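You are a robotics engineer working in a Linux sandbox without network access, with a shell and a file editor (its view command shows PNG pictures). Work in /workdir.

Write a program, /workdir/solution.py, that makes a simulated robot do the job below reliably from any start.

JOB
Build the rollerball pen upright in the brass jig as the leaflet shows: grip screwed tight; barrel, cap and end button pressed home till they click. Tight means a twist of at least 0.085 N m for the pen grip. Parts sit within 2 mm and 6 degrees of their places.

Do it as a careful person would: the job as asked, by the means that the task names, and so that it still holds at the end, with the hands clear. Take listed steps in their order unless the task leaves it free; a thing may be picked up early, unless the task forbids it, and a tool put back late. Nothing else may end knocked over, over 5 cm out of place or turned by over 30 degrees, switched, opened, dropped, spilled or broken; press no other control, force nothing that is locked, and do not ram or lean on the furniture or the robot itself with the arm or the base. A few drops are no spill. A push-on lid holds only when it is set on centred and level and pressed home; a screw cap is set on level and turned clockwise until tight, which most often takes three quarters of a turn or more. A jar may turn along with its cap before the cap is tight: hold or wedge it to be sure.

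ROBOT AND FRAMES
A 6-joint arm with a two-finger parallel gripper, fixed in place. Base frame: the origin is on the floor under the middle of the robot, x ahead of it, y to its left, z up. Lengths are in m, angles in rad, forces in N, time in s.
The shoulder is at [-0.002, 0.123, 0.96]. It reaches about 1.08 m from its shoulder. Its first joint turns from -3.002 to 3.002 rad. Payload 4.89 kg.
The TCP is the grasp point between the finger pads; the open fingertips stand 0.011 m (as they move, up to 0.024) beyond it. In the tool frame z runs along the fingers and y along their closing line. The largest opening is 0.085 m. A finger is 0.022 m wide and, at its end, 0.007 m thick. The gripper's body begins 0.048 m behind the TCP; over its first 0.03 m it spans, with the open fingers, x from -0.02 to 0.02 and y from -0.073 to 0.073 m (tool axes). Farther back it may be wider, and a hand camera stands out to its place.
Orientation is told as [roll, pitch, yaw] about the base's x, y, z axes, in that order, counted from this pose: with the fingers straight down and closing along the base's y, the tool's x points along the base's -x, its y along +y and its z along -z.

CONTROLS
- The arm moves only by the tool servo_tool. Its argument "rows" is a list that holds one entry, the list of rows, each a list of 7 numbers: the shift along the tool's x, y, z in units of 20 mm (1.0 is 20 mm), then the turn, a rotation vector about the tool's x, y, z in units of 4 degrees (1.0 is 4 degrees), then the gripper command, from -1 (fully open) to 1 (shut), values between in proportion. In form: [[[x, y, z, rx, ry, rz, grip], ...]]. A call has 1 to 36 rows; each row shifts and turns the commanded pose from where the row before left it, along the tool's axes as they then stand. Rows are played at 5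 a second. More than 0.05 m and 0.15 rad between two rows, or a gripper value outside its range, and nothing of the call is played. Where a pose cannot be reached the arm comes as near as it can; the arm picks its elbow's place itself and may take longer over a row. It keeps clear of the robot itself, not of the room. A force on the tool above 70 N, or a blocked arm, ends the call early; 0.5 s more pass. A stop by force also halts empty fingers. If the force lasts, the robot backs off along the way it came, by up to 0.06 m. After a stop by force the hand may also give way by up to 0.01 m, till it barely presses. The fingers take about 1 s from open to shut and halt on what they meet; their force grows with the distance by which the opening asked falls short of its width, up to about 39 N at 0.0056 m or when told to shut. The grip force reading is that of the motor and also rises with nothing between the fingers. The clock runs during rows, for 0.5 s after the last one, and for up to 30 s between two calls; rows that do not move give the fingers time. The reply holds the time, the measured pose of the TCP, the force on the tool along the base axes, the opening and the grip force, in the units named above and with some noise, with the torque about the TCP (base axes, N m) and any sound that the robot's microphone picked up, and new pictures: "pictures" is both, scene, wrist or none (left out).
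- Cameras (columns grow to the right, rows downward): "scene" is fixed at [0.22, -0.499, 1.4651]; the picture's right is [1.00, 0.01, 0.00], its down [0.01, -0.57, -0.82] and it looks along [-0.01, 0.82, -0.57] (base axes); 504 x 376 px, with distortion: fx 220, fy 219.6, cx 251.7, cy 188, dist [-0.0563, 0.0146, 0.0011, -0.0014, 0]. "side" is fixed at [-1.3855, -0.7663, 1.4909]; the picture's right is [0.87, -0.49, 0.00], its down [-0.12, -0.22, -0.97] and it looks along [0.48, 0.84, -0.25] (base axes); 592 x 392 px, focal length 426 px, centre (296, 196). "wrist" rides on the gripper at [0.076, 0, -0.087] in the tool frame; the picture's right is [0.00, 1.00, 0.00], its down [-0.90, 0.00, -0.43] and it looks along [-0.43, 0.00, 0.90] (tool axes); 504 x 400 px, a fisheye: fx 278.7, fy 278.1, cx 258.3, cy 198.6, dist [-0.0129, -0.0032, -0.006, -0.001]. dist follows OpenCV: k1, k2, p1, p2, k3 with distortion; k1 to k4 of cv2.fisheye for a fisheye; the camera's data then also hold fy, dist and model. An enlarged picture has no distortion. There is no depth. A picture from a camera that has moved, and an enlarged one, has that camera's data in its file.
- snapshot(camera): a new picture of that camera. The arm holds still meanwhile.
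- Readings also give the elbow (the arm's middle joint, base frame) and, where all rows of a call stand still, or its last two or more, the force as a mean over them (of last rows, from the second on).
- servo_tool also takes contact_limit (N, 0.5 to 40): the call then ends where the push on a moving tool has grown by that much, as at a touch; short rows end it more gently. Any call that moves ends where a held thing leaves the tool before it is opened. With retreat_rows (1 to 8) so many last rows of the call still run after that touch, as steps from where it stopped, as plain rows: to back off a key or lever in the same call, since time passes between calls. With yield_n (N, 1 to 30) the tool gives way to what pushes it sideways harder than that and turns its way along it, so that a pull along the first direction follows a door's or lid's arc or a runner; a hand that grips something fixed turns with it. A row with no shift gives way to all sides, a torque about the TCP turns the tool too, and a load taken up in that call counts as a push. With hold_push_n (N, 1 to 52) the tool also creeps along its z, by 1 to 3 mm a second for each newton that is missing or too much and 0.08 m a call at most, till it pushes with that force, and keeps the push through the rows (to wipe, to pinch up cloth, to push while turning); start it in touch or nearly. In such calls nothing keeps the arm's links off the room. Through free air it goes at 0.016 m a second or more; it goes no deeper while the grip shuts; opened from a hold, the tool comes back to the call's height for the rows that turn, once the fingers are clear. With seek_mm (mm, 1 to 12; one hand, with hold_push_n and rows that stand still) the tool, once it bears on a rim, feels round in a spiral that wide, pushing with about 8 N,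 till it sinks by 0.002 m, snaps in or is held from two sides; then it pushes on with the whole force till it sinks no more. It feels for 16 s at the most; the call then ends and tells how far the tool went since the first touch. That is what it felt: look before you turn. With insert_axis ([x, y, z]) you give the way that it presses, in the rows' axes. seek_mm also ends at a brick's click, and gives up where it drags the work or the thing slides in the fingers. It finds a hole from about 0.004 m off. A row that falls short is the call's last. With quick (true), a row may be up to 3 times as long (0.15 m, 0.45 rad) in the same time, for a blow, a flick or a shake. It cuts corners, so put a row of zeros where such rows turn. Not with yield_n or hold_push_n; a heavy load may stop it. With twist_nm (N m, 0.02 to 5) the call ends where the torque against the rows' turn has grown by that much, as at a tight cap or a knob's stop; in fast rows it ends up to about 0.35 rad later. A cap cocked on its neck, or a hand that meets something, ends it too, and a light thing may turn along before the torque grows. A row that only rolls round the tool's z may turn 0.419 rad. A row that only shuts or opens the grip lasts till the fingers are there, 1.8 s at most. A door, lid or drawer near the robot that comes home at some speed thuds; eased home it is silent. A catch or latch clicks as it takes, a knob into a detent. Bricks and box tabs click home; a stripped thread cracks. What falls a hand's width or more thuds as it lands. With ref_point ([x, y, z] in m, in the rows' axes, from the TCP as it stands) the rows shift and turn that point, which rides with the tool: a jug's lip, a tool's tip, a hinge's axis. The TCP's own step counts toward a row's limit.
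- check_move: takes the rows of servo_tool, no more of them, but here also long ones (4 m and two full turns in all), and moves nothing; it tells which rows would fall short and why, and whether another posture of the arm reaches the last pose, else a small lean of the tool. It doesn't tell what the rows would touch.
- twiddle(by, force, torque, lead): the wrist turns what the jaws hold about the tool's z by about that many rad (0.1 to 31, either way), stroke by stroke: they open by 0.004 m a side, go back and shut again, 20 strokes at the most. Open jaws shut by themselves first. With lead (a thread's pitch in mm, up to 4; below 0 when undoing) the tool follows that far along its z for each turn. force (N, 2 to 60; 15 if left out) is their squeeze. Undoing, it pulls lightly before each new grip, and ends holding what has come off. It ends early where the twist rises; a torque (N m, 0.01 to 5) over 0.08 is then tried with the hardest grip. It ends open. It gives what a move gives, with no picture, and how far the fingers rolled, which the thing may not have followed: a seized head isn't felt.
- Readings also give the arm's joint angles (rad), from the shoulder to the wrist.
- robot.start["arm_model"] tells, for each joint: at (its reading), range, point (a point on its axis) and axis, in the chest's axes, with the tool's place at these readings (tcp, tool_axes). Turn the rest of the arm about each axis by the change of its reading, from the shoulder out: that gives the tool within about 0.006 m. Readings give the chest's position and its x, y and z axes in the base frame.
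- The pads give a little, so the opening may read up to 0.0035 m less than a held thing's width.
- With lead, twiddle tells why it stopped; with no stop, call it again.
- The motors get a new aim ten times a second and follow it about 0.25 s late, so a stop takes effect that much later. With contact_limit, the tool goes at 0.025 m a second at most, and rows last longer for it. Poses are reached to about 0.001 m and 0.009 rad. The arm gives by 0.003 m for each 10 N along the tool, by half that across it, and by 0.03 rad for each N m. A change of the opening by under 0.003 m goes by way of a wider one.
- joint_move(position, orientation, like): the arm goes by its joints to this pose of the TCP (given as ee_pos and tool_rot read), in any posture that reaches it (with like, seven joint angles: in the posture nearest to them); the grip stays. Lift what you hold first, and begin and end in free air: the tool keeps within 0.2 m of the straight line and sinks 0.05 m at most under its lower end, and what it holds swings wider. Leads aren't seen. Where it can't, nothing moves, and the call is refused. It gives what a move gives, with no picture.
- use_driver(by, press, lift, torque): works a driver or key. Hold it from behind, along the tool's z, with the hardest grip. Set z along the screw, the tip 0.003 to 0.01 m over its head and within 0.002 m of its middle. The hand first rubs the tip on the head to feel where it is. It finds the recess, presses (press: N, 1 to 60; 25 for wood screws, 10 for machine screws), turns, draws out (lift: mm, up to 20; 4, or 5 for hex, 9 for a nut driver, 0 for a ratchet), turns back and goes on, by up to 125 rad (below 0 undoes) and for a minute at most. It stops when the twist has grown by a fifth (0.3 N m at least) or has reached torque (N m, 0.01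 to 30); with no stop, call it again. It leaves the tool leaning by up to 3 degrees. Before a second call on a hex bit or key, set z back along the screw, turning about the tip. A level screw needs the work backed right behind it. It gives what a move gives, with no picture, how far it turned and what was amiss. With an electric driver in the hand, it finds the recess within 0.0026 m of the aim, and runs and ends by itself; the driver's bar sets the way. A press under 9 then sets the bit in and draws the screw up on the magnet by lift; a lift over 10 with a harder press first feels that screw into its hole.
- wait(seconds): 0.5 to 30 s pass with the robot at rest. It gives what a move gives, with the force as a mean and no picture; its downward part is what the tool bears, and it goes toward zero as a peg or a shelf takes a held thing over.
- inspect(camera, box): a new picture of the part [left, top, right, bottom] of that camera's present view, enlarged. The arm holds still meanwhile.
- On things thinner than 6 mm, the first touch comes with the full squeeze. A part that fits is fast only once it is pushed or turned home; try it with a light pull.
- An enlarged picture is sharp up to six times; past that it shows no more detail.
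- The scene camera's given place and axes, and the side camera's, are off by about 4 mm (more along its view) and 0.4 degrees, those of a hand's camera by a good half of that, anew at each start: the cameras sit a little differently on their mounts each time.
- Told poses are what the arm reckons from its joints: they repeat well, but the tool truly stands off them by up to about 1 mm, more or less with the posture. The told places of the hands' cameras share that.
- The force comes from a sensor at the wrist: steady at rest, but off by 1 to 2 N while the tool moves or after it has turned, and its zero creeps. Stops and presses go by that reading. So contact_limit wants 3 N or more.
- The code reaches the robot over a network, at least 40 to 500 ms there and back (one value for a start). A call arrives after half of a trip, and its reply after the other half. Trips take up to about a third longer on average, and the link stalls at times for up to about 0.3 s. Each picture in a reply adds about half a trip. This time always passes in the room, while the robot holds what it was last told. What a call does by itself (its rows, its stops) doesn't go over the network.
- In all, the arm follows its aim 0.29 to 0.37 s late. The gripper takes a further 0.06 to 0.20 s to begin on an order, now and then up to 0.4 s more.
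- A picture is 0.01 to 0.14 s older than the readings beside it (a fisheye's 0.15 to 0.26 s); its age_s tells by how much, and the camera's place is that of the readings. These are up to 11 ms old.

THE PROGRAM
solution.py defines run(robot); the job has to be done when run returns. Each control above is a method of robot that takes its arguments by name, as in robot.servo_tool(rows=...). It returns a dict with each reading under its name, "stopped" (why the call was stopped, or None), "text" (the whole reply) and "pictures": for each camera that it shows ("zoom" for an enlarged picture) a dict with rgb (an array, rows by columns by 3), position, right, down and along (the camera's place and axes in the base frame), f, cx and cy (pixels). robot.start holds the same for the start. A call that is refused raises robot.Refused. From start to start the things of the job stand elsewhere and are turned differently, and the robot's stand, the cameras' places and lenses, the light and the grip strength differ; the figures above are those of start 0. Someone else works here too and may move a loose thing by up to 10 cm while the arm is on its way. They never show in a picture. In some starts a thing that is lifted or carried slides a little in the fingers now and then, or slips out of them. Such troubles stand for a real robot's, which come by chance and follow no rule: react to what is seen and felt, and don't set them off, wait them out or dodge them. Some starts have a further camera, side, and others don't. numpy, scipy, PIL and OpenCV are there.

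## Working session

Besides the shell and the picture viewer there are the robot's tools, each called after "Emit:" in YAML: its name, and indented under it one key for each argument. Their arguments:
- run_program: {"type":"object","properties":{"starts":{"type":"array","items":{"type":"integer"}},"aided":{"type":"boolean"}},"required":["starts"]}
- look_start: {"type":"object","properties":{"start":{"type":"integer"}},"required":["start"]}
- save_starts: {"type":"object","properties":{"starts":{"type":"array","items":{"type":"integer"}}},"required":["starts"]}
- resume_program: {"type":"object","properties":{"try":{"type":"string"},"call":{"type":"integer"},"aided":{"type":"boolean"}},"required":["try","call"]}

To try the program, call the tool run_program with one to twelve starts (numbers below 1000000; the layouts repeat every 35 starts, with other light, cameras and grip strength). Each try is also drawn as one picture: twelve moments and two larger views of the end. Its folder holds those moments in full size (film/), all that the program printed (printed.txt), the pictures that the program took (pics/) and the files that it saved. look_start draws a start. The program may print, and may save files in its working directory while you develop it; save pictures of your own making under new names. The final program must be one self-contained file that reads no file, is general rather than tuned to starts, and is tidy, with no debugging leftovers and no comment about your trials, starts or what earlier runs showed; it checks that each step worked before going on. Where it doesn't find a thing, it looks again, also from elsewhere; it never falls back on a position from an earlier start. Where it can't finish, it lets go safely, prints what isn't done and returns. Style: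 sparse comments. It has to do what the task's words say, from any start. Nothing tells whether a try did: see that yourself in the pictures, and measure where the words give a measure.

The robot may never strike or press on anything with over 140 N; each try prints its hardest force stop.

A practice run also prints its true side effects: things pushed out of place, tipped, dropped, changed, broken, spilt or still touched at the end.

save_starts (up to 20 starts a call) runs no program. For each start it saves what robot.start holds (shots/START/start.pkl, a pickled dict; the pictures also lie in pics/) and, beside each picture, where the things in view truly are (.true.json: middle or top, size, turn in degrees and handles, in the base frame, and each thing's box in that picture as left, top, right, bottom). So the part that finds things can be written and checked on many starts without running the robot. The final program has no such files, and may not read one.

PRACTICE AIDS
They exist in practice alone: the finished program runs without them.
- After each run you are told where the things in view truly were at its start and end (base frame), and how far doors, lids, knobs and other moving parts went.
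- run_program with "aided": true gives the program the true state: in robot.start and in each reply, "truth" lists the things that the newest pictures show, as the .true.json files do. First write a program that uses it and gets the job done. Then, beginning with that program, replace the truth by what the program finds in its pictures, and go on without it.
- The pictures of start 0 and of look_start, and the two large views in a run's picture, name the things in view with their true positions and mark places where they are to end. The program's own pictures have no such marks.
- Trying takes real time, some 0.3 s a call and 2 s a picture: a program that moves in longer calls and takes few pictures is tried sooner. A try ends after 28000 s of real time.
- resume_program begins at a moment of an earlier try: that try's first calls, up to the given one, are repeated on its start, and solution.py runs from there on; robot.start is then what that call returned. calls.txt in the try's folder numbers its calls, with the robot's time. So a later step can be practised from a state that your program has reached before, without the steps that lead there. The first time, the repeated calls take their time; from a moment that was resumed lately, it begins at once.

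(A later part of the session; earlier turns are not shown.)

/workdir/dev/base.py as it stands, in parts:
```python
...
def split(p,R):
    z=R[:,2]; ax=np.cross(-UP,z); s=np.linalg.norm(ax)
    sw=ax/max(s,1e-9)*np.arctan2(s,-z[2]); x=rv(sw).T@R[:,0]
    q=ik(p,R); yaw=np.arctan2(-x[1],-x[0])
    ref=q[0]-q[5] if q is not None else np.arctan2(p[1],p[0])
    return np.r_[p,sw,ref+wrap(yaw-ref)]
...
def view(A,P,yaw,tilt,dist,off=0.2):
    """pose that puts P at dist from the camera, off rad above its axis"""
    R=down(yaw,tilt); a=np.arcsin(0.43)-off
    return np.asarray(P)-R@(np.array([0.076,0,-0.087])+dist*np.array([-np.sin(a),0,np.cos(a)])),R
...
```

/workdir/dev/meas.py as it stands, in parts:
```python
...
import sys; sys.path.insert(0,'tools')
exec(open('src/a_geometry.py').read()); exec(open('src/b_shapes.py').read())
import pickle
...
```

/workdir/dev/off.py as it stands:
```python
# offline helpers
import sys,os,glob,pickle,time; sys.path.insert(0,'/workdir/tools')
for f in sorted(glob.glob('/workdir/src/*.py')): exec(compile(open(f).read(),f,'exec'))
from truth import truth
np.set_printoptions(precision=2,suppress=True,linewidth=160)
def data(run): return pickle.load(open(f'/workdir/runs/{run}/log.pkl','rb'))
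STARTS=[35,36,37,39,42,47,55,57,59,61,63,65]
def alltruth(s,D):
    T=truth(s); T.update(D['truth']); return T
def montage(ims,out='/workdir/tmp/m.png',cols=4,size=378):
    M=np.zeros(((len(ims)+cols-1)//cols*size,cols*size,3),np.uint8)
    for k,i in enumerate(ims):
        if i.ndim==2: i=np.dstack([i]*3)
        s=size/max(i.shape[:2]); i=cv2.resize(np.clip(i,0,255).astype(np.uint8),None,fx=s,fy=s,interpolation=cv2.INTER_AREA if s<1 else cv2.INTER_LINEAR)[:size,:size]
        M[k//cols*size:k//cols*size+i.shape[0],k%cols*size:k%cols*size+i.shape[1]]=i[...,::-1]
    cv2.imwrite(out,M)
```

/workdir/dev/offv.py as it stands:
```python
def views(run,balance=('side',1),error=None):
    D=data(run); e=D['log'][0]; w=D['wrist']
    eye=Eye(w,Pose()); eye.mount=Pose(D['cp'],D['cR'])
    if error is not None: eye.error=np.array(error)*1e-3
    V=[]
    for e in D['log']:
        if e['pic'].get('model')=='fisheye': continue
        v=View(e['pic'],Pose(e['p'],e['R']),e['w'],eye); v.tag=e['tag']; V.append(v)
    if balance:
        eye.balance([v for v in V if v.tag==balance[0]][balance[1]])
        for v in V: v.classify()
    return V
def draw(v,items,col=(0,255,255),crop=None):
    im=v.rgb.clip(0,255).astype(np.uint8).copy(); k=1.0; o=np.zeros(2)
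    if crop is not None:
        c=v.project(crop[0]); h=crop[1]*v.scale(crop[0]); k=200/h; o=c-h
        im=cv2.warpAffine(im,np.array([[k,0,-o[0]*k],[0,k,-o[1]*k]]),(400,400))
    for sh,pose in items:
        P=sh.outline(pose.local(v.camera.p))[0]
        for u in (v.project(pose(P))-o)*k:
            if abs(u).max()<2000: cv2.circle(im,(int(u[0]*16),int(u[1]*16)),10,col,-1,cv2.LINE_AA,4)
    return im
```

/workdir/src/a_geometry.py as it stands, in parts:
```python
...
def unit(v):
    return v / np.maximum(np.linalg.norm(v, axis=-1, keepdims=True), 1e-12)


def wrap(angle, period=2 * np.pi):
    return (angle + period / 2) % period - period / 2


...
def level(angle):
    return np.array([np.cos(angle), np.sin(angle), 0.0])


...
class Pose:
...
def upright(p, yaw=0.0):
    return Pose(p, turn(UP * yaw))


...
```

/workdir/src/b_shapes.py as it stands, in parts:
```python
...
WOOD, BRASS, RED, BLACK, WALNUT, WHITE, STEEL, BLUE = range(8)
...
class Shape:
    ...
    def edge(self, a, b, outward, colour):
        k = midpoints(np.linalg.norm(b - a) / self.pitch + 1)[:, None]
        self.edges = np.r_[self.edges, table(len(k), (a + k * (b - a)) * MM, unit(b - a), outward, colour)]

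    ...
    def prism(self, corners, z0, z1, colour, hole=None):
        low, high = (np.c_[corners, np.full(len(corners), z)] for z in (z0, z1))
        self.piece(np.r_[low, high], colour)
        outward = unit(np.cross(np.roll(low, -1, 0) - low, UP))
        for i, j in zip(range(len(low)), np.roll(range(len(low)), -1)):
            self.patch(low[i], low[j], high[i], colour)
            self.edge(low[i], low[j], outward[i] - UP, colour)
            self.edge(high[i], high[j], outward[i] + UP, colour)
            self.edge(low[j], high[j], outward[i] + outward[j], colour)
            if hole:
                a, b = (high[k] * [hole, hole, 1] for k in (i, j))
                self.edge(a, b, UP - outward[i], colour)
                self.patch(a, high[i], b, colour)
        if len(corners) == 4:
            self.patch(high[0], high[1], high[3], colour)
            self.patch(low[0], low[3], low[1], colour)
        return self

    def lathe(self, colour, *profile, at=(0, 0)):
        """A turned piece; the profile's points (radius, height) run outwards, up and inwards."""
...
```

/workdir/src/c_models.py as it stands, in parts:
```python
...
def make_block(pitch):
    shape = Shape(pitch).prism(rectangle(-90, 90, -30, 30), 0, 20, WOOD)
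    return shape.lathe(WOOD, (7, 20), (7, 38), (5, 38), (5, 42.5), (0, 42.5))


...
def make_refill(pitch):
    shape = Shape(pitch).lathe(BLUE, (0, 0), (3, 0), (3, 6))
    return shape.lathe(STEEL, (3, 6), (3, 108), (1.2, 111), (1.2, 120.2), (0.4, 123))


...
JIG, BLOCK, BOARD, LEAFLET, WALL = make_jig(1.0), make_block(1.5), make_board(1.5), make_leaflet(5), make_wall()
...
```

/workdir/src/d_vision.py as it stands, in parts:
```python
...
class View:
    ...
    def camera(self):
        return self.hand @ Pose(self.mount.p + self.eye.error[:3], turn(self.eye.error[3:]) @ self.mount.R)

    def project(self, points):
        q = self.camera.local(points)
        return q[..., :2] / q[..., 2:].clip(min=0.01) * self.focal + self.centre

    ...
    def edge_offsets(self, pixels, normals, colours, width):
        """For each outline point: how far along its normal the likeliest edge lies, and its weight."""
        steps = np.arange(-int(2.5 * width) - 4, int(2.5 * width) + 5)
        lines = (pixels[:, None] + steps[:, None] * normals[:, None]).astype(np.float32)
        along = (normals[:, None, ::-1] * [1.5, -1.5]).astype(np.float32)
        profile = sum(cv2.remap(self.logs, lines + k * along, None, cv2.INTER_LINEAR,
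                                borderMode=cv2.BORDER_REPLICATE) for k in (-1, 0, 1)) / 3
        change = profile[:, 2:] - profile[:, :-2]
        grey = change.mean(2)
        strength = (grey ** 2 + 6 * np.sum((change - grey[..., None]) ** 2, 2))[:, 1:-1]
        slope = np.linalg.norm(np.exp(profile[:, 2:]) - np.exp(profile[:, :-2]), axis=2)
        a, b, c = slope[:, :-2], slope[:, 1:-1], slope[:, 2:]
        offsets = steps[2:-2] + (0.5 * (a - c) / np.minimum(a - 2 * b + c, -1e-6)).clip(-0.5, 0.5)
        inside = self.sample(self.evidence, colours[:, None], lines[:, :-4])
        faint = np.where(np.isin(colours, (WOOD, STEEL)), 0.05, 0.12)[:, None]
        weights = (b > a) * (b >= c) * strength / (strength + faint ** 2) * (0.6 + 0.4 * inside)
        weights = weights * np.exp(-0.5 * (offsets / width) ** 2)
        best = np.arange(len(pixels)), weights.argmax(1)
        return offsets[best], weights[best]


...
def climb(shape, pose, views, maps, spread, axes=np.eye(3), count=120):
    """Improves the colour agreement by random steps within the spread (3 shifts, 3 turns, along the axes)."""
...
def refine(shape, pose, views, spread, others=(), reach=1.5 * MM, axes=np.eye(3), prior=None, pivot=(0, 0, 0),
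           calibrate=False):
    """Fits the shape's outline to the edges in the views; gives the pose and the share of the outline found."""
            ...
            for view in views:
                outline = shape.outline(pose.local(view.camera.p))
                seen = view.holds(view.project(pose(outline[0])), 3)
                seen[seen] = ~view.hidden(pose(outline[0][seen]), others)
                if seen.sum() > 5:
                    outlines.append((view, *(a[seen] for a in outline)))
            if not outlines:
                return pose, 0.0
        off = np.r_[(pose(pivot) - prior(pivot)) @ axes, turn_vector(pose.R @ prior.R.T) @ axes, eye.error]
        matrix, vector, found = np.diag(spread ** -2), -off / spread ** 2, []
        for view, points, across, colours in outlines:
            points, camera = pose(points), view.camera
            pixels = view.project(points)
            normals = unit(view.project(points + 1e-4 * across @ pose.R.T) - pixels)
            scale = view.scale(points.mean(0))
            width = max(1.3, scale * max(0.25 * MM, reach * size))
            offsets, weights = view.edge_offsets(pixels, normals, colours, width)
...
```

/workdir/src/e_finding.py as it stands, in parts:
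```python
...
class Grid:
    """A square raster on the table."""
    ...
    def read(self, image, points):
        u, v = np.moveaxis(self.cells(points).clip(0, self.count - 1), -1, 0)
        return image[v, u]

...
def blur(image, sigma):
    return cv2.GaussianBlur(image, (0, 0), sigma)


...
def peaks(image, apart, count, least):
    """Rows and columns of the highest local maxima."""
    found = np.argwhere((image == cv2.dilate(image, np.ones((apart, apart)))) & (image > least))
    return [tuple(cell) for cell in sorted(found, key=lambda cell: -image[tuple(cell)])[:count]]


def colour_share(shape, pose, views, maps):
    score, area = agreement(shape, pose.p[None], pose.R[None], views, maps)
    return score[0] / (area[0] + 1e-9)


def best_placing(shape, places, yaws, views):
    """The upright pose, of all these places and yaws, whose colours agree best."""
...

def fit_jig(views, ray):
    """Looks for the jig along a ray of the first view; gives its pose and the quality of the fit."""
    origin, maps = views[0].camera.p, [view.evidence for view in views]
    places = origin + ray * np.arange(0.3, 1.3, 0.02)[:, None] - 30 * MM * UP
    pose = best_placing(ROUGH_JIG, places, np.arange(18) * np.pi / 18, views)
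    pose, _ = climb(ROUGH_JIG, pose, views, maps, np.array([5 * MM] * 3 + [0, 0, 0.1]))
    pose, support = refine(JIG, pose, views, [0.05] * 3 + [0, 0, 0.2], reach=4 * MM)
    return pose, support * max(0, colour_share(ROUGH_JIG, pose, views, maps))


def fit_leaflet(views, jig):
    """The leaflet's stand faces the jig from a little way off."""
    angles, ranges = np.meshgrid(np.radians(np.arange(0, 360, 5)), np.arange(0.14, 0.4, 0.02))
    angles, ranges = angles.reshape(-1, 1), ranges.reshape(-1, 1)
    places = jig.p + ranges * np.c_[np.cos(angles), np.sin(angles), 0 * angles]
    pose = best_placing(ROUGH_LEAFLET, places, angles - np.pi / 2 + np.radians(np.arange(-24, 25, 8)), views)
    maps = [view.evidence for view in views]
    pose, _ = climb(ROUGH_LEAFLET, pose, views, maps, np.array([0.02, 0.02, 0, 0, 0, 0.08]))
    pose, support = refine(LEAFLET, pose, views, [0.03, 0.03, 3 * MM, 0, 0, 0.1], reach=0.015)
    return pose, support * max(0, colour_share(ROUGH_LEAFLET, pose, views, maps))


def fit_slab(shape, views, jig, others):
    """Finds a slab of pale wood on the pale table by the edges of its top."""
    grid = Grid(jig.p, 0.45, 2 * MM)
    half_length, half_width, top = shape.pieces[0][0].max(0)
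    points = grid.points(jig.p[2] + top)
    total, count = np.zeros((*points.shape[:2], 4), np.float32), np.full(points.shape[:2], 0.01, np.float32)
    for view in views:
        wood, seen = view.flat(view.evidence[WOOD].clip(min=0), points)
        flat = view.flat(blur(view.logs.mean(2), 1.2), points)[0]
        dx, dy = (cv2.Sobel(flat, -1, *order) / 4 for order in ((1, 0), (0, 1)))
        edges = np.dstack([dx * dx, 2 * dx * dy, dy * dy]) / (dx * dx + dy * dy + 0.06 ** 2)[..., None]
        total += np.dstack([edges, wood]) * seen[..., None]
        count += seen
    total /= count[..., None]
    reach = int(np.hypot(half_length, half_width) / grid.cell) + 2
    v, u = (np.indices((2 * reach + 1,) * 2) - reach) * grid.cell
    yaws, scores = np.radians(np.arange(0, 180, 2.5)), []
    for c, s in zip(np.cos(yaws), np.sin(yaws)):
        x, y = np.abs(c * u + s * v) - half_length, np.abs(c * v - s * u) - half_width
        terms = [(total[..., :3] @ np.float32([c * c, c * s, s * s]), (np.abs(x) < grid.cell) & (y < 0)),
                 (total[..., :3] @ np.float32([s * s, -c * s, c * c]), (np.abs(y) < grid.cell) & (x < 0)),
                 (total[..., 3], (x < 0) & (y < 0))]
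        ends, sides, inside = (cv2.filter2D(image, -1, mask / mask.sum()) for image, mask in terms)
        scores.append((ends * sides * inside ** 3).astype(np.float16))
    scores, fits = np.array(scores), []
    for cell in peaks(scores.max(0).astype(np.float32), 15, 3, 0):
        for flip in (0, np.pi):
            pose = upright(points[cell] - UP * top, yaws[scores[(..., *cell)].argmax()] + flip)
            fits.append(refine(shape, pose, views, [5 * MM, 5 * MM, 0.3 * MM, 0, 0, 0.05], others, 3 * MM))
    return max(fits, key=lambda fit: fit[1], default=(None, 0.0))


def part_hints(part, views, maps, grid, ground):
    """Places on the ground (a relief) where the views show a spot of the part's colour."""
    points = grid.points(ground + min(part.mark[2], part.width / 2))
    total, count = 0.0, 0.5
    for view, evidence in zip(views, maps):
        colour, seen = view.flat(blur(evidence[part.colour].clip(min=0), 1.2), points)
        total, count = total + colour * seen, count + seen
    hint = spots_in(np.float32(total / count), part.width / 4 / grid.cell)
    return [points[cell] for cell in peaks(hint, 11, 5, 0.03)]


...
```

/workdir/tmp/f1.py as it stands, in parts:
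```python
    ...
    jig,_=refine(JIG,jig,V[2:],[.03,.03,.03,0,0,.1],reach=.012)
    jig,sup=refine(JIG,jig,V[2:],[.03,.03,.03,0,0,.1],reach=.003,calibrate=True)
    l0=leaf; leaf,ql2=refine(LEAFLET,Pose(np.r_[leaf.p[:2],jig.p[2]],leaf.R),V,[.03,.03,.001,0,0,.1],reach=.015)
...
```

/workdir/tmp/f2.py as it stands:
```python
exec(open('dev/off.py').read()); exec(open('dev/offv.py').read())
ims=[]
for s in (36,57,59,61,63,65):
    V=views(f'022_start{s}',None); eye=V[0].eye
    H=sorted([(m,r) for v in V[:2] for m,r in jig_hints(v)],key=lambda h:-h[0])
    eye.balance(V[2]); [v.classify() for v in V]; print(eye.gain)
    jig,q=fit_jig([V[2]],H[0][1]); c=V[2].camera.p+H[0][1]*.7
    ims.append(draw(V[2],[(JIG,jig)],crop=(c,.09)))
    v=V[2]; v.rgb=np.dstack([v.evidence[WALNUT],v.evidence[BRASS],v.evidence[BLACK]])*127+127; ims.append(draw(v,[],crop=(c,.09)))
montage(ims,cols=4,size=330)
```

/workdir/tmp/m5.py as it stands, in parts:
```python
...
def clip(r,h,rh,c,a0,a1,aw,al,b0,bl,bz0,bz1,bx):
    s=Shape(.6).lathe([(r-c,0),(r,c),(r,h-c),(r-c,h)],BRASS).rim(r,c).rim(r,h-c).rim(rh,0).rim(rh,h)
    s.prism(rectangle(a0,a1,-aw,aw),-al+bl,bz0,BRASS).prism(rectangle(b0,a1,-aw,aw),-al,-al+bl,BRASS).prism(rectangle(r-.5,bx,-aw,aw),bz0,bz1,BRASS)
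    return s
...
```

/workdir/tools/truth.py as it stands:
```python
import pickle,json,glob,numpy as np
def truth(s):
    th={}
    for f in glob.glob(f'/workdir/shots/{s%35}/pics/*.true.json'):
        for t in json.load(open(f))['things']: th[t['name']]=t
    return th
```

View /workdir/tmp/m.png

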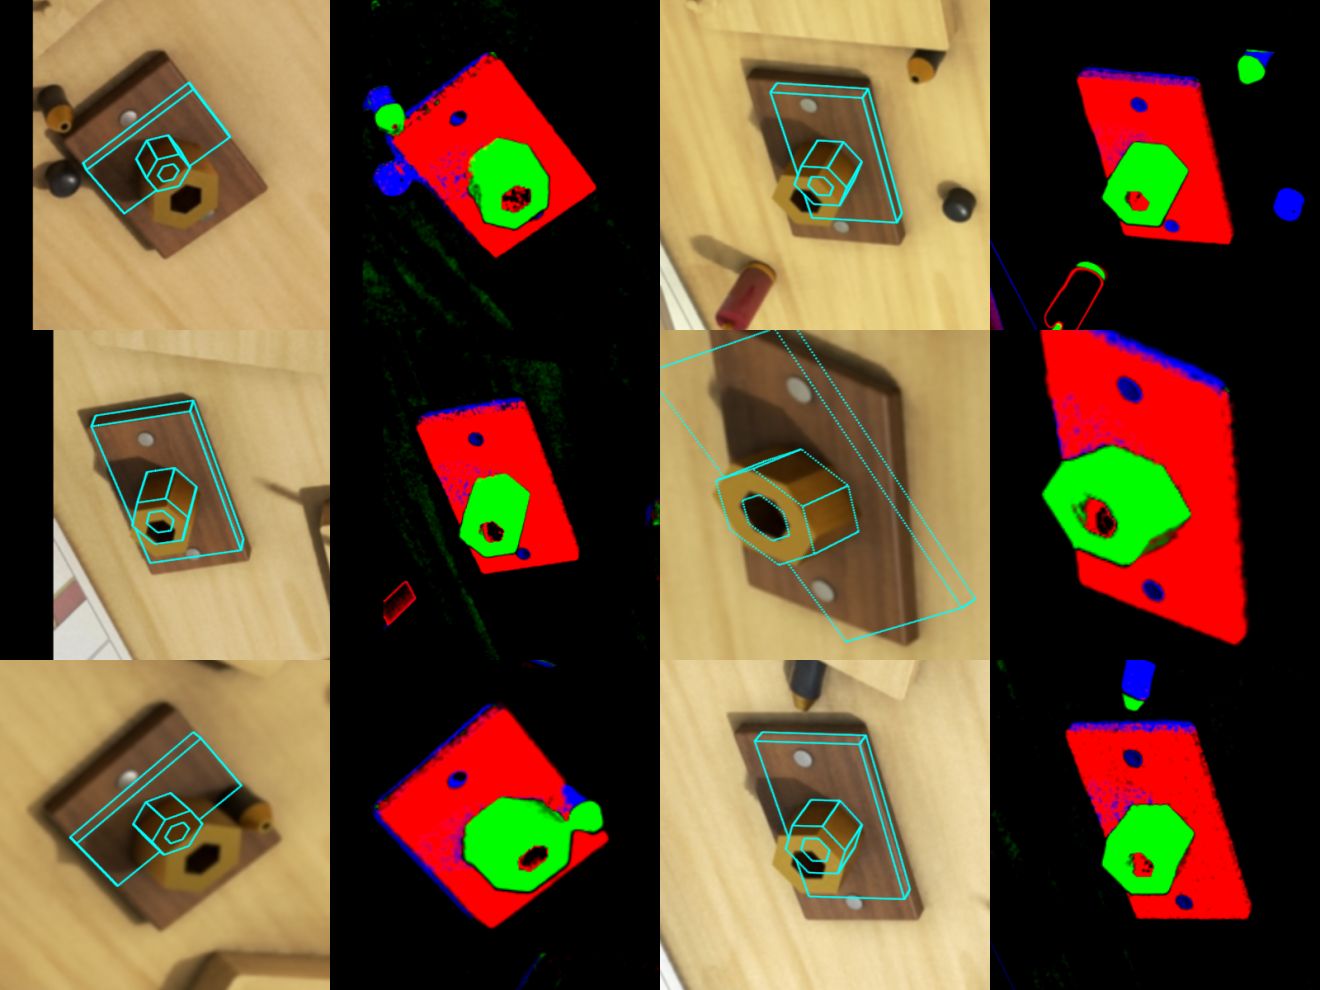

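```bash
cd /workdir; python - <<'E'
s=open('src/e_finding.py').read()
a=s.index("def fit_jig"); b=s.index("def fit_leaflet")
s=s[:a]+'''def fit_jig(view, ray):
    """Looks for the jig near a ray of the view; gives its pose and the quality of the fit."""
    origin, maps, scale = view.camera.p, [view.evidence], view.focal / 0.75
    brass = blur(view.evidence[BRASS].clip(min=0), 8 * MM * scale)
    away = np.linalg.norm(np.dstack(np.indices(brass.shape)[::-1]) - view.project(origin + ray), axis=2)
    ray = view.ray(np.array(np.unravel_index(np.argmax(brass * (away < 0.03 * scale)), brass.shape)[::-1]))
    for _ in range(2):
        places = origin + ray * np.arange(0.3, 1.3, 0.02)[:, None] - 30 * MM * UP
        pose = best_placing(ROUGH_JIG, places, np.arange(18) * np.pi / 18, [view])
        pose, _ = climb(ROUGH_JIG, pose, [view], maps, np.array([4 * MM, 4 * MM, 0, 0, 0, 0.1]))
        ray = unit(pose.p + 30 * MM * UP - origin)
    for _ in range(2):
        pose, support = refine(JIG, pose, [view], [0.05] * 3 + [0, 0, 0.2], reach=4 * MM)
    return pose, support * max(0, colour_share(ROUGH_JIG, pose, [view], maps))


'''+s[b:]
open('src/e_finding.py','w').write(s)
E
sed -i 's/fit_jig(\[V\[2\]\]/fit_jig(V[2]/' tmp/f1.py tmp/f2.py; python tmp/f1.py
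```

```text
35 jig q0.17 z0 822 z 854.2 sup 0.16 | leaf q 0.25 0.18 [  52. -219.] [-8. 11.] | board 0.17 [ 18.6 -11.9] -1.5 | block 0.21 [10.7 10.4] t 1.2 5.7
36 jig q0.52 z0 892 z 896.5 sup 0.75 | leaf q 0.63 0.38 [ -40. -233.] [ 3. 12.] | board 0.27 [ -9.  -17.8] 177.5 | block 0.21 [  0.5 -32.8] t 1.3 6.4
37 jig q0.48 z0 892 z 896.1 sup 0.71 | leaf q 0.72 0.25 [   7. -199.] [ -6. -10.] | board 0.18 [  8.7 -17.3] 94.0 | block 0.19 [-196.8 -321.9] t 1.2 7.1
39 jig q0.36 z0 898 z 903.5 sup 0.59 | leaf q 0.65 0.43 [ -18. -232.] [1. 4.] | board 0.34 [ 3.7 -2. ] -0.2 | block 0.32 [-267.8 -298.4] t 1.3 6.6
42 jig q0.39 z0 896 z 902.8 sup 0.57 | leaf q 0.53 0.20 [  58. -202.] [16. -3.] | board 0.29 [ 2.3 13.1] 0.9 | block 0.29 [ 111.1 -321.5] t 1.3 7.1
47 jig q0.54 z0 888 z 892.1 sup 0.68 | leaf q 0.70 0.54 [   5. -228.] [ 1. -1.] | board 0.31 [ 5.4 -3.8] 1.2 | block 0.30 [-14.7 -12.1] t 1.3 6.7
55 jig q0.53 z0 891 z 898.0 sup 0.74 | leaf q 0.72 0.37 [  95. -206.] [4. 1.] | board 0.45 [-2.2  0.3] -0.1 | block 0.36 [-266.4 -251.9] t 1.2 7.0
57 jig q0.48 z0 889 z 895.6 sup 0.66 | leaf q 0.47 0.48 [ -38. -223.] [14.  2.] | board 0.24 [ 4.4 -9.9] 1.0 | block 0.28 [-11.8 -28.5] t 1.2 7.4
59 jig q0.52 z0 890 z 893.5 sup 0.73 | leaf q 0.68 0.16 [  78. -163.] [-12. -16.] | board 0.19 [258.4 189.7] 22.7 | block 0.24 [-11.5   6.9] t 1.3 7.2
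61 jig q0.48 z0 890 z 895.4 sup 0.71 | leaf q 0.54 0.16 [ 114. -242.] [ -4. -25.] | board 0.20 [  3.3 -17.2] 4.6 | block 0.24 [  6.8 -16.5] t 1.1 7.0
63 jig q0.41 z0 894 z 899.7 sup 0.62 | leaf q 0.76 0.33 [ -55. -216.] [5. 3.] | board 0.29 [-19.2  -6.8] 0.3 | block 0.32 [-346.6  102.9] t 1.3 6.9
65 jig q0.35 z0 880 z 897.2 sup 0.69 | leaf q 0.59 0.25 [  11. -233.] [21. 38.] | board 0.22 [-19.2  -9.2] 176.6 | block 0.27 [-222.  -222.4] t 1.3 7.1
```

```bash
cd /workdir; cat > tmp/f2.py <<'E'
exec(open('dev/off.py').read()); exec(open('dev/offv.py').read())
F=pickle.load(open('tmp/fix.pkl','rb')); ims=[]
for s in (47,57):
    f=F[s]; V=views(f'022_start{s}',('jig',0),f['error']*1e3); print(f['error']*1e3); P={n:Pose(*f[n]) for n in('jig','leaf','board','block')}
    T=alltruth(s,data(f'022_start{s}')); tb=upright([*T['peg board']['centre'][:2],.9],np.radians(T['peg board']['yaw']))
    for k in (3,4,6,7):
        v=V[k]; im=draw(v,[(JIG,P['jig']),(BOARD,P['board']),(BLOCK,P['block']),(LEAFLET,P['leaf'])]); r=v.rgb; v.rgb=im; ims.append(draw(v,[(BOARD,tb)],(255,0,0))); v.rgb=r
montage(ims,cols=4,size=400)
E
python tmp/f2.py
```

```text
[ 4.41 -0.84 -0.27 -3.65 -6.36  3.98]
[ 4.1   0.58 -1.5  -3.53 -5.92  3.26]
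```

View /workdir/tmp/m.png

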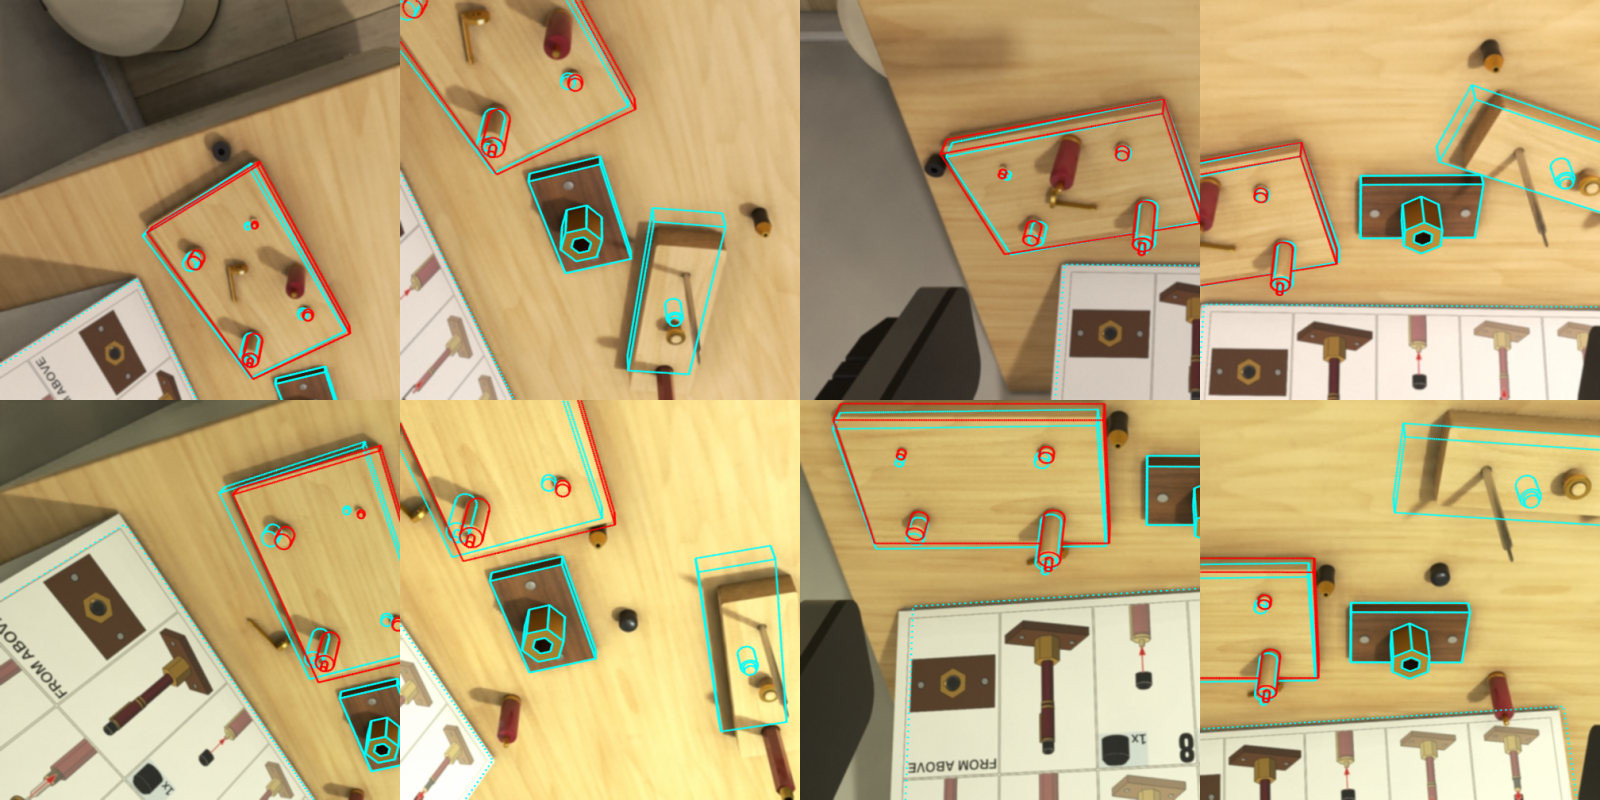

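```bash
cd /workdir; python - <<'E'
s=open('src/b_shapes.py').read()
s=s.replace("""            self.edge(low[i], low[j], outward[i] - UP, colour)
            self.edge(high[i], high[j], outward[i] + UP, colour)
            self.edge(low[j], high[j], outward[i] + outward[j], colour)
""","""            self.edge(high[i], high[j], outward[i] + UP * (-1) ** (colour == WOOD), colour)
            if colour != WOOD:
                self.edge(low[i], low[j], outward[i] - UP, colour)
                self.edge(low[j], high[j], outward[i] + outward[j], colour)
""").replace("outward[i] + UP * (-1) ** (colour == WOOD)","outward[i] + UP * (colour != WOOD)")
open('src/b_shapes.py','w').write(s)
s=open('src/c_models.py').read()
s=s.replace("shape.lathe(WOOD,","shape.lathe(STEEL,")
s=s.replace("(5, 42.5), (0, 42.5)","(5, 43), (0, 43)")
open('src/c_models.py','w').write(s)
s=open('src/d_vision.py').read()
s=s.replace("""        weights = weights * np.exp(-0.5 * (offsets / width) ** 2)
""","""        weights = weights * np.exp(-0.5 * (offsets / width) ** 2) * ((colours != WOOD)[:, None] | (grey[:, 1:-1] < 0))
""")
open('src/d_vision.py','w').write(s)
s=open('src/e_finding.py').read()
a=s.index("def fit_slab"); b=s.index("def part_hints")
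s=s[:a]+'''def fit_slab(shape, views, jig, others):
    """Finds a slab of pale wood on the pale table: its top is brighter than its sides and its shadow."""
    grid = Grid(jig.p, 0.45, 2 * MM)
    half_length, half_width, top = shape.pieces[0][0].max(0)
    points = grid.points(jig.p[2] + top)
    total, count = np.zeros((*points.shape[:2], 3), np.float32), np.full(points.shape[:2], 0.01, np.float32)
    for view in views:
        wood, seen = view.flat(view.evidence[WOOD].clip(min=0), points)
        flat = view.flat(blur(view.logs.mean(2), 1.2), points)[0]
        dx, dy = (cv2.Sobel(flat, -1, *order) / 4 for order in ((1, 0), (0, 1)))
        norm = np.sqrt(dx * dx + dy * dy + 0.12 ** 2)
        total += np.dstack([dx / norm, dy / norm, wood]) * seen[..., None]
        count += seen
    dx, dy, wood = cv2.split(total / count[..., None])
    reach = int(np.hypot(half_length, half_width) / grid.cell) + 2
    v, u = (np.indices((2 * reach + 1,) * 2) - reach) * grid.cell
    yaws, scores = np.radians(np.arange(0, 180, 2.5)), []
    for c, s in np.float32(np.c_[np.cos(yaws), np.sin(yaws)]):
        x, y = c * u + s * v, c * v - s * u
        past_end, past_side = np.abs(x) - half_length, np.abs(y) - half_width
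        terms = [(c * dx + s * dy, -np.sign(x) * (np.abs(past_end) < grid.cell) * (past_side < 0)),
                 (c * dy - s * dx, -np.sign(y) * (np.abs(past_side) < grid.cell) * (past_end < 0)),
                 (wood - 3 * np.hypot(dx, dy) ** 2, (past_end < -4 * MM) & (past_side < -4 * MM))]
        ends, sides, plain = (cv2.filter2D(image, -1, mask / np.abs(mask).sum()).clip(min=0) for image, mask in terms)
        scores.append((ends * sides * plain ** 2).astype(np.float16))
    scores, fits = np.array(scores), []
    for cell in peaks(scores.max(0).astype(np.float32), 15, 3, 0):
        for flip in (0, np.pi):
            pose = upright(points[cell] - UP * top, yaws[scores[(..., *cell)].argmax()] + flip)
            pose, support = refine(shape, pose, views, [5 * MM, 5 * MM, 0.3 * MM, 0, 0, 0.05], others, 2 * MM)
            fits.append((pose, support * float(scores[(..., *cell)].max()) ** 0.5))
    return max(fits, key=lambda fit: fit[1], default=(None, 0.0))


'''+s[b:]
s=s.replace("""    brass = blur(view.evidence[BRASS].clip(min=0), 8 * MM * scale)
""","""    brass = blur(view.evidence[BRASS].clip(min=0), 8 * MM * scale)
""")
open('src/e_finding.py','w').write(s)
s=open('tmp/f1.py').read()
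s=s.replace("jig,sup=refine(JIG,jig,V[2:],[.03,.03,.03,0,0,.1],reach=.003,calibrate=True)","jig.p[2]=.9; jig,sup=refine(JIG,jig,V[2:],[.03,.03,0,0,0,.1],reach=.003,calibrate=True)")
open('tmp/f1.py','w').write(s)
E
python tmp/f1.py
```

```text
35 jig q0.17 z0 822 z 900.0 sup 0.15 | leaf q 0.25 0.18 [   3. -223.] [-12.  59.] | board 0.03 [-155.7  506.7] -2.9 | block 0.04 [  8.7 270.6] t 1.2 4.1
36 jig q0.52 z0 892 z 900.0 sup 0.74 | leaf q 0.63 0.28 [ -44. -230.] [ 9. 13.] | board 0.06 [-16.4 -18.1] -2.0 | block 0.03 [ 67.6 106.5] t 1.3 4.3
37 jig q0.48 z0 892 z 900.0 sup 0.71 | leaf q 0.72 0.13 [  -4. -195.] [ 5. -6.] | board 0.03 [-0.5 32.3] 1.2 | block 0.03 [-218.  -319.2] t 1.2 4.3
39 jig q0.36 z0 898 z 900.0 sup 0.59 | leaf q 0.65 0.47 [ -17. -232.] [0. 4.] | board 0.08 [ 11.3 -11. ] -179.5 | block 0.08 [-300.6 -263.5] t 1.2 4.5
42 jig q0.39 z0 896 z 900.0 sup 0.57 | leaf q 0.53 0.30 [  57. -208.] [10. -3.] | board 0.08 [4.  0.6] -179.1 | block 0.04 [  85.1 -339.2] t 1.2 4.2
47 jig q0.54 z0 888 z 900.0 sup 0.58 | leaf q 0.70 0.08 [  20. -217.] [ -1. -16.] | board 0.02 [-3.6 19.7] 0.4 | block 0.02 [ 25.3 -52.9] t 1.2 4.1
55 jig q0.53 z0 891 z 900.0 sup 0.74 | leaf q 0.72 0.27 [  93. -208.] [4. 4.] | board 0.09 [-7.8  4.6] -0.2 | block 0.07 [-315.1 -211.1] t 1.1 4.3
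57 jig q0.48 z0 889 z 900.0 sup 0.66 | leaf q 0.47 0.37 [ -45. -225.] [17.  8.] | board 0.11 [-5.9 -9.6] 0.4 | block 0.06 [-110.7 -275.9] t 1.1 4.2
59 jig q0.52 z0 890 z 900.0 sup 0.74 | leaf q 0.68 0.11 [  54. -155.] [11. -6.] | board 0.03 [-11.6  26.6] -179.7 | block 0.02 [-16.1 -51. ] t 1.2 4.3
61 jig q0.48 z0 890 z 900.0 sup 0.70 | leaf q 0.54 0.21 [ 113. -245.] [ -6. -22.] | board 0.13 [10.3  7.7] 179.4 | block 0.06 [-236.8 -253.7] t 1.1 4.2
63 jig q0.41 z0 894 z 900.0 sup 0.62 | leaf q 0.76 0.33 [ -57. -215.] [7. 3.] | board 0.08 [-18.1  -5.7] -179.6 | block 0.05 [-343.1  105.4] t 1.2 4.2
65 jig q0.35 z0 880 z 900.0 sup 0.69 | leaf q 0.59 0.26 [  -2. -221.] [38. 38.] | board 0.04 [-30.3  -7.3] 178.8 | block 0.04 [-230.1 -220. ] t 1.1 4.1
```

```bash
cd /workdir; cat > tmp/f2.py <<'E'
exec(open('dev/off.py').read()); exec(open('dev/offv.py').read())
F=pickle.load(open('tmp/fix.pkl','rb')); ims=[]
for s in STARTS: print(s,F[s]['error']*1e3)
for s in (36,65):
    f=F[s]; V=views(f'022_start{s}',('jig',0),f['error']*1e3);  P={n:Pose(*f[n]) for n in('jig','leaf','board','block')}
    g=Grid(P['jig'].p,.36,.0015); pts=g.points(.919)
    ch=[]
    for grp in (V[3:6],V[6:9]):
        t,c=0,.01
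        for v in grp:
            a,seen=v.flat(v.logs.mean(2),pts); t=t+np.exp(a)*seen; c=c+seen
        ch.append(t/c)
    ims.append(np.dstack([ch[0],ch[1],ch[1]])*1.2)
montage(ims,cols=2,size=760)
E
python tmp/f2.py
```

```text
35 [ 0.36  2.08 -0.08 -3.46  0.71 -0.06]
36 [  4.77   4.2   -2.08   2.57 -11.05  -3.31]
37 [ 2.52 -1.21 -4.48  2.46 -4.93  0.73]
39 [ 4.48  1.33  2.31  1.64 -2.9  -2.98]
42 [ 3.19 -0.42  2.71 -1.61 -7.75  4.6 ]
47 [ 5.33 -3.01 -6.04 -3.66 -9.21  3.52]
55 [ 3.85  0.22 -1.99  0.8  -9.39 -1.4 ]
57 [ 3.7   1.08 -4.74 -2.87 -7.64  2.06]
59 [ 2.54 -1.17 -6.88  1.12 -5.02  2.79]
61 [ 6.43 -0.87 -4.59 -1.29 -5.98 -2.62]
63 [ 3.24  2.67 -0.28 -0.47 -8.18  1.76]
65 [ 2.56 -2.35  0.86 -5.95 -9.59 -9.16]
```

View /workdir/tmp/m.png

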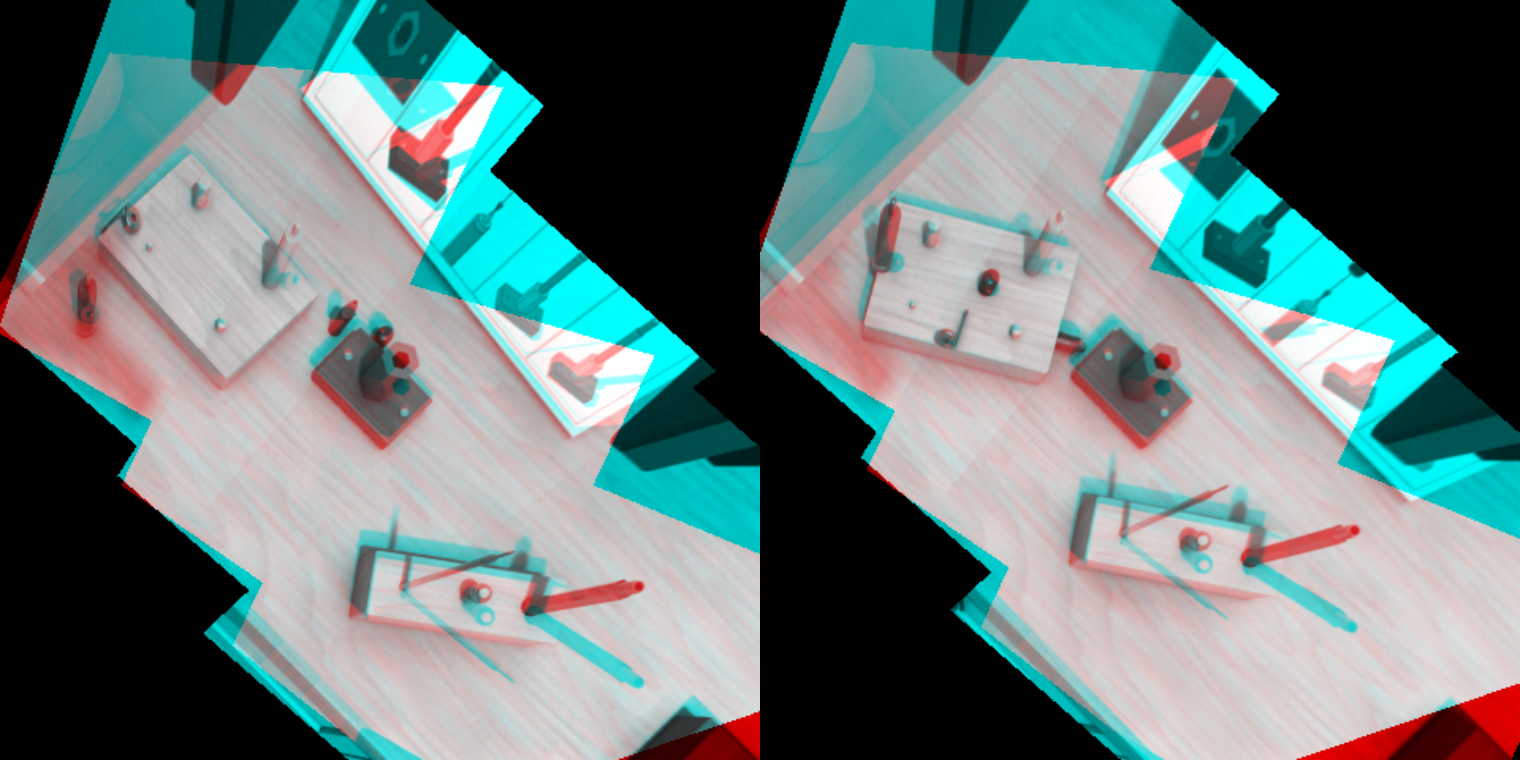

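```bash
cd /workdir; cat > tmp/f2.py <<'E'
exec(open('dev/off.py').read()); exec(open('dev/offv.py').read())
F=pickle.load(open('tmp/fix.pkl','rb')); ims=[]
import matplotlib; matplotlib.use('Agg'); import matplotlib.pyplot as plt
fig,ax=plt.subplots(4,4,figsize=(14,9))
for row,s in enumerate((36,65,47,39)):
    f=F[s]; V=views(f'022_start{s}',('jig',0),f['error']*1e3)
    T=alltruth(s,data(f'022_start{s}')); tb=upright([*T['peg board']['centre'][:2],.9],np.radians(T['peg board']['yaw']))
    o=np.arange(-20,25,.5)*MM
    for k in range(4):
        n=level(k*np.pi/2); t=np.cross(UP,n); h,l=((.09,.05),(.06,.08))[k%2]
        P=tb(n*(h+o)[:,None,None]+t*np.linspace(-l,l,40)[None,:,None]+UP*.018)
        for v in V[3:]:
            a,seen=v.flat(v.logs.mean(2),P)
            if seen.all(0).sum()>10: a=np.median(a[:,seen.all(0)],1); ax[row,k].plot(o*1e3,a-a[:20].mean(),'r' if v.tag=='over' else 'b')
plt.tight_layout(); plt.savefig('tmp/m.png',dpi=80)
E
python tmp/f2.py
```

```text
Traceback (most recent call last):
  File "/workdir/tmp/f2.py", line 3, in <module>
    import matplotlib; matplotlib.use('Agg'); import matplotlib.pyplot as plt
    ^^^^^^^^^^^^^^^^^
ModuleNotFoundError: No module named 'matplotlib'
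```

```bash
cd /workdir; cat > tmp/f2.py <<'E'
exec(open('dev/off.py').read()); exec(open('dev/offv.py').read())
F=pickle.load(open('tmp/fix.pkl','rb')); ims=[]
for row,s in enumerate((36,65,47)):
    f=F[s]; V=views(f'022_start{s}',('jig',0),f['error']*1e3)
    T=alltruth(s,data(f'022_start{s}')); tb=upright([*T['peg board']['centre'][:2],.9],np.radians(T['peg board']['yaw']))
    o=np.arange(-20,25,.5)*MM
    for k in range(4):
        n=level(k*np.pi/2); t=np.cross(UP,n); h,l=((.09,.05),(.06,.08))[k%2]
        P=tb(n*(h+o)[:,None,None]+t*np.linspace(-l,l,40)[None,:,None]+UP*.018); im=np.full((270,270,3),255,np.uint8); cv2.line(im,(120,0),(120,270),(0,0,0))
        for j in range(-2,8): cv2.line(im,(0,70+j*25),(270,70+j*25),(220,220,220))
        for v in V[3:]:
            a,seen=v.flat(v.logs.mean(2),P)
            if seen.all(0).sum()>10: a=np.median(a[:,seen.all(0)],1); cv2.polylines(im,[np.c_[o*6e3+120,70-(a-a[:20].mean())*250].astype(np.int32)],False,(255,0,0) if v.tag=='over' else (0,0,255))
        ims.append(im)
montage(ims,cols=4,size=275)
E
python tmp/f2.py
```

```text
(no output)
```

View /workdir/tmp/m.png

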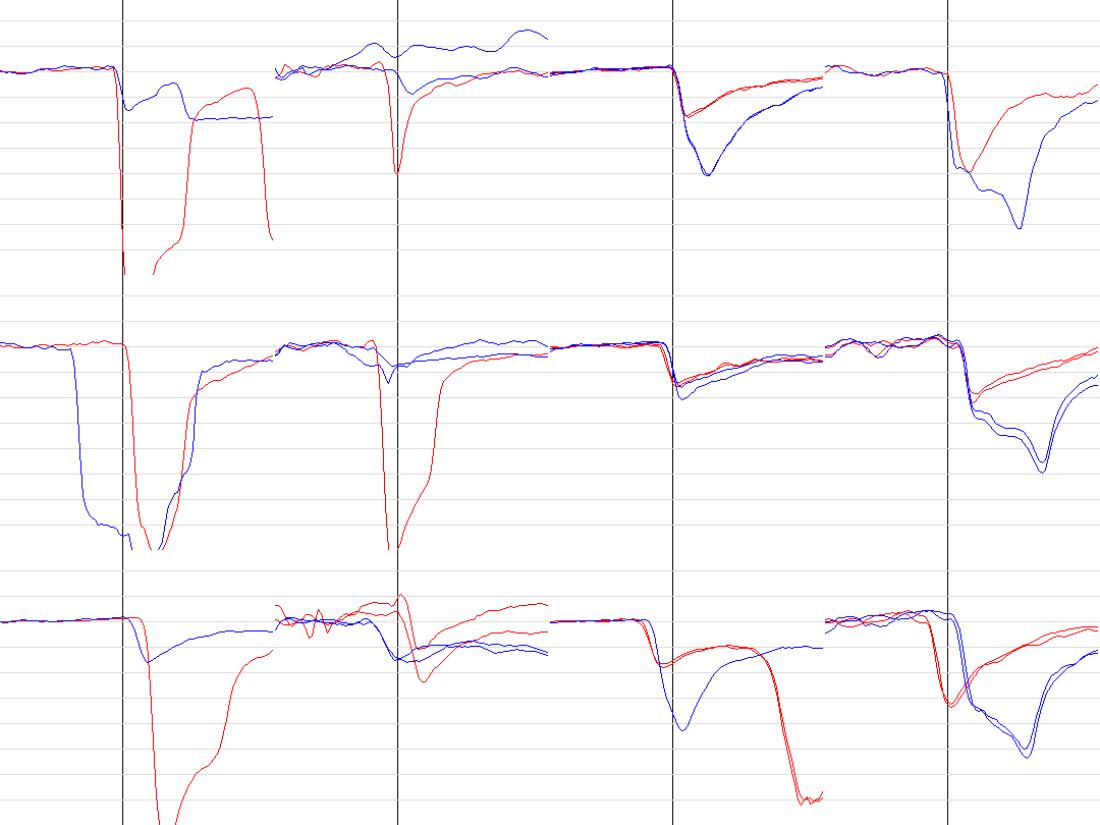

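```bash
cd /workdir; cat > tmp/f2.py <<'E'
exec(open('dev/off.py').read()); exec(open('dev/offv.py').read())
F=pickle.load(open('tmp/fix.pkl','rb')); ims=[]
_refine=refine
def refine(shape,pose,*a,**k):
    r=_refine(shape,pose,*a,**k); print('   ',((pose.p-tb.p)*1e3).round(),np.degrees(wrap(pose.yaw-tb.yaw)).round(),'->',((r[0].p-tb.p)*1e3).round(),r[1].round(2)); return r
_peaks=peaks
def peaks(im,*a):
    ims.append(im/im.max()*255); print(im.max()); return _peaks(im,*a)
for row,s in enumerate((36,55)):
    f=F[s]; V=views(f'022_start{s}',('jig',0),f['error']*1e3)
    T=alltruth(s,data(f'022_start{s}')); tb=upright([*T['peg board']['centre'][:2],.9],np.radians(T['peg board']['yaw']))
    fit_slab(BOARD,V[3:],Pose(*f['jig']),[])
montage(ims,cols=2,size=450)
E
python tmp/f2.py
```

```text
0.10455322
    [-1.  1. -0.] 180.0 -> [-14. -15.  -6.] 0.17
    [-1.  1. -0.] -0.0 -> [-16. -18.  -6.] 0.2
    [291. 449.  -0.] 177.0 -> [257. 397.  -2.] 0.06
    [291. 449.  -0.] -3.0 -> [259. 395.  -2.] 0.06
    [333. 449.  -0.] -93.0 -> [286. 398.  -2.] 0.09
    [333. 449.  -0.] 87.0 -> [288. 396.  -2.] 0.07
0.14855957
    [-2. -1. -0.] -180.0 -> [-9.  6. -3.] 0.2
    [-2. -1. -0.] 0.0 -> [-8.  5. -4.] 0.22
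    [332. 127.  -0.] 178.0 -> [294. 129.  -2.] 0.08
    [332. 127.  -0.] -2.0 -> [295. 131.  -3.] 0.11
    [342. 385.  -0.] 175.0 -> [307. 362.  -1.] 0.05
    [342. 385.  -0.] -5.0 -> [304. 361.  -1.] 0.06
```

View /workdir/tmp/m.png

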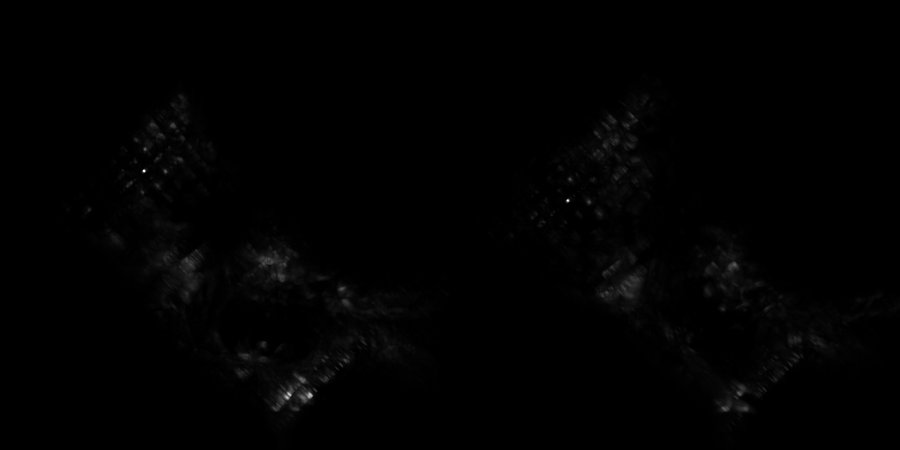

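```bash
cd /workdir; sed -i 's/turn_vector(pose.R @ prior.R.T) @ axes, eye.error\]/turn_vector(pose.R @ prior.R.T) @ axes, eye.error * calibrate]/' src/d_vision.py; grep -n "eye.error" src/d_vision.py; python tmp/f1.py
```

```text
72:        return self.hand @ Pose(self.mount.p + self.eye.error[:3], turn(self.eye.error[3:]) @ self.mount.R)
183:        off = np.r_[(pose(pivot) - prior(pivot)) @ axes, turn_vector(pose.R @ prior.R.T) @ axes, eye.error * calibrate]
202:        eye.error = eye.error + step[6:] * calibrate
35 jig q0.17 z0 822 z 900.0 sup 0.15 | leaf q 0.25 0.54 [  44. -202.] [ 9. 18.] | board 0.08 [-182.3  508.1] -1.0 | block 0.08 [-21.7 278.8] t 1.2 4.1
36 jig q0.52 z0 892 z 900.0 sup 0.74 | leaf q 0.63 0.83 [ -27. -224.] [ 1. -3.] | board 0.19 [0.2 1.2] -0.5 | block 0.10 [115.3 154. ] t 1.2 4.0
37 jig q0.48 z0 892 z 900.0 sup 0.71 | leaf q 0.72 0.82 [  -8. -203.] [2. 3.] | board 0.20 [-0.7 -1.9] 0.4 | block 0.10 [-242.4 -305.6] t 1.2 4.3
39 jig q0.36 z0 898 z 900.0 sup 0.59 | leaf q 0.65 0.78 [ -16. -227.] [ 3. -0.] | board 0.28 [-0.2  1.4] 0.3 | block 0.18 [-312.7 -250.2] t 1.2 4.2
42 jig q0.39 z0 896 z 900.0 sup 0.57 | leaf q 0.53 0.76 [  55. -213.] [ 6. -0.] | board 0.20 [ 1.8 -0. ] 0.1 | block 0.08 [  77.1 -341.3] t 1.2 4.6
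47 jig q0.54 z0 888 z 900.0 sup 0.58 | leaf q 0.70 0.79 [   2. -227.] [4. 3.] | board 0.12 [-0.1 -4. ] -0.6 | block 0.07 [150.6 218.1] t 1.3 4.2
55 jig q0.53 z0 891 z 900.0 sup 0.74 | leaf q 0.72 0.79 [  95. -208.] [2. 2.] | board 0.24 [-1.4 -0.8] 0.1 | block 0.16 [-306.6 -218.3] t 1.1 4.3
57 jig q0.48 z0 889 z 900.0 sup 0.66 | leaf q 0.47 0.50 [ -39. -219.] [18. -0.] | board 0.32 [ 0.4 -1. ] -0.0 | block 0.13 [-109.2 -275.3] t 1.1 4.0
59 jig q0.52 z0 890 z 900.0 sup 0.74 | leaf q 0.68 0.80 [  53. -166.] [4. 3.] | board 0.12 [ 0.9 -1.9] 0.1 | block 0.04 [ 20. -71.] t 1.1 4.3
61 jig q0.48 z0 890 z 900.0 sup 0.70 | leaf q 0.54 0.61 [  71. -243.] [26.  6.] | board 0.27 [ 1.  -0.8] -0.6 | block 0.17 [-240.5 -253.3] t 1.1 4.1
63 jig q0.41 z0 894 z 900.0 sup 0.62 | leaf q 0.76 0.75 [ -48. -212.] [-3. -1.] | board 0.20 [0.6 1.5] 0.1 | block 0.10 [-326.6  111.5] t 1.1 4.1
65 jig q0.35 z0 880 z 900.0 sup 0.69 | leaf q 0.59 0.63 [  57. -213.] [  2. -10.] | board 0.17 [-1.1  2.4] -0.1 | block 0.09 [-206.2 -213.2] t 1.1 4.0
```

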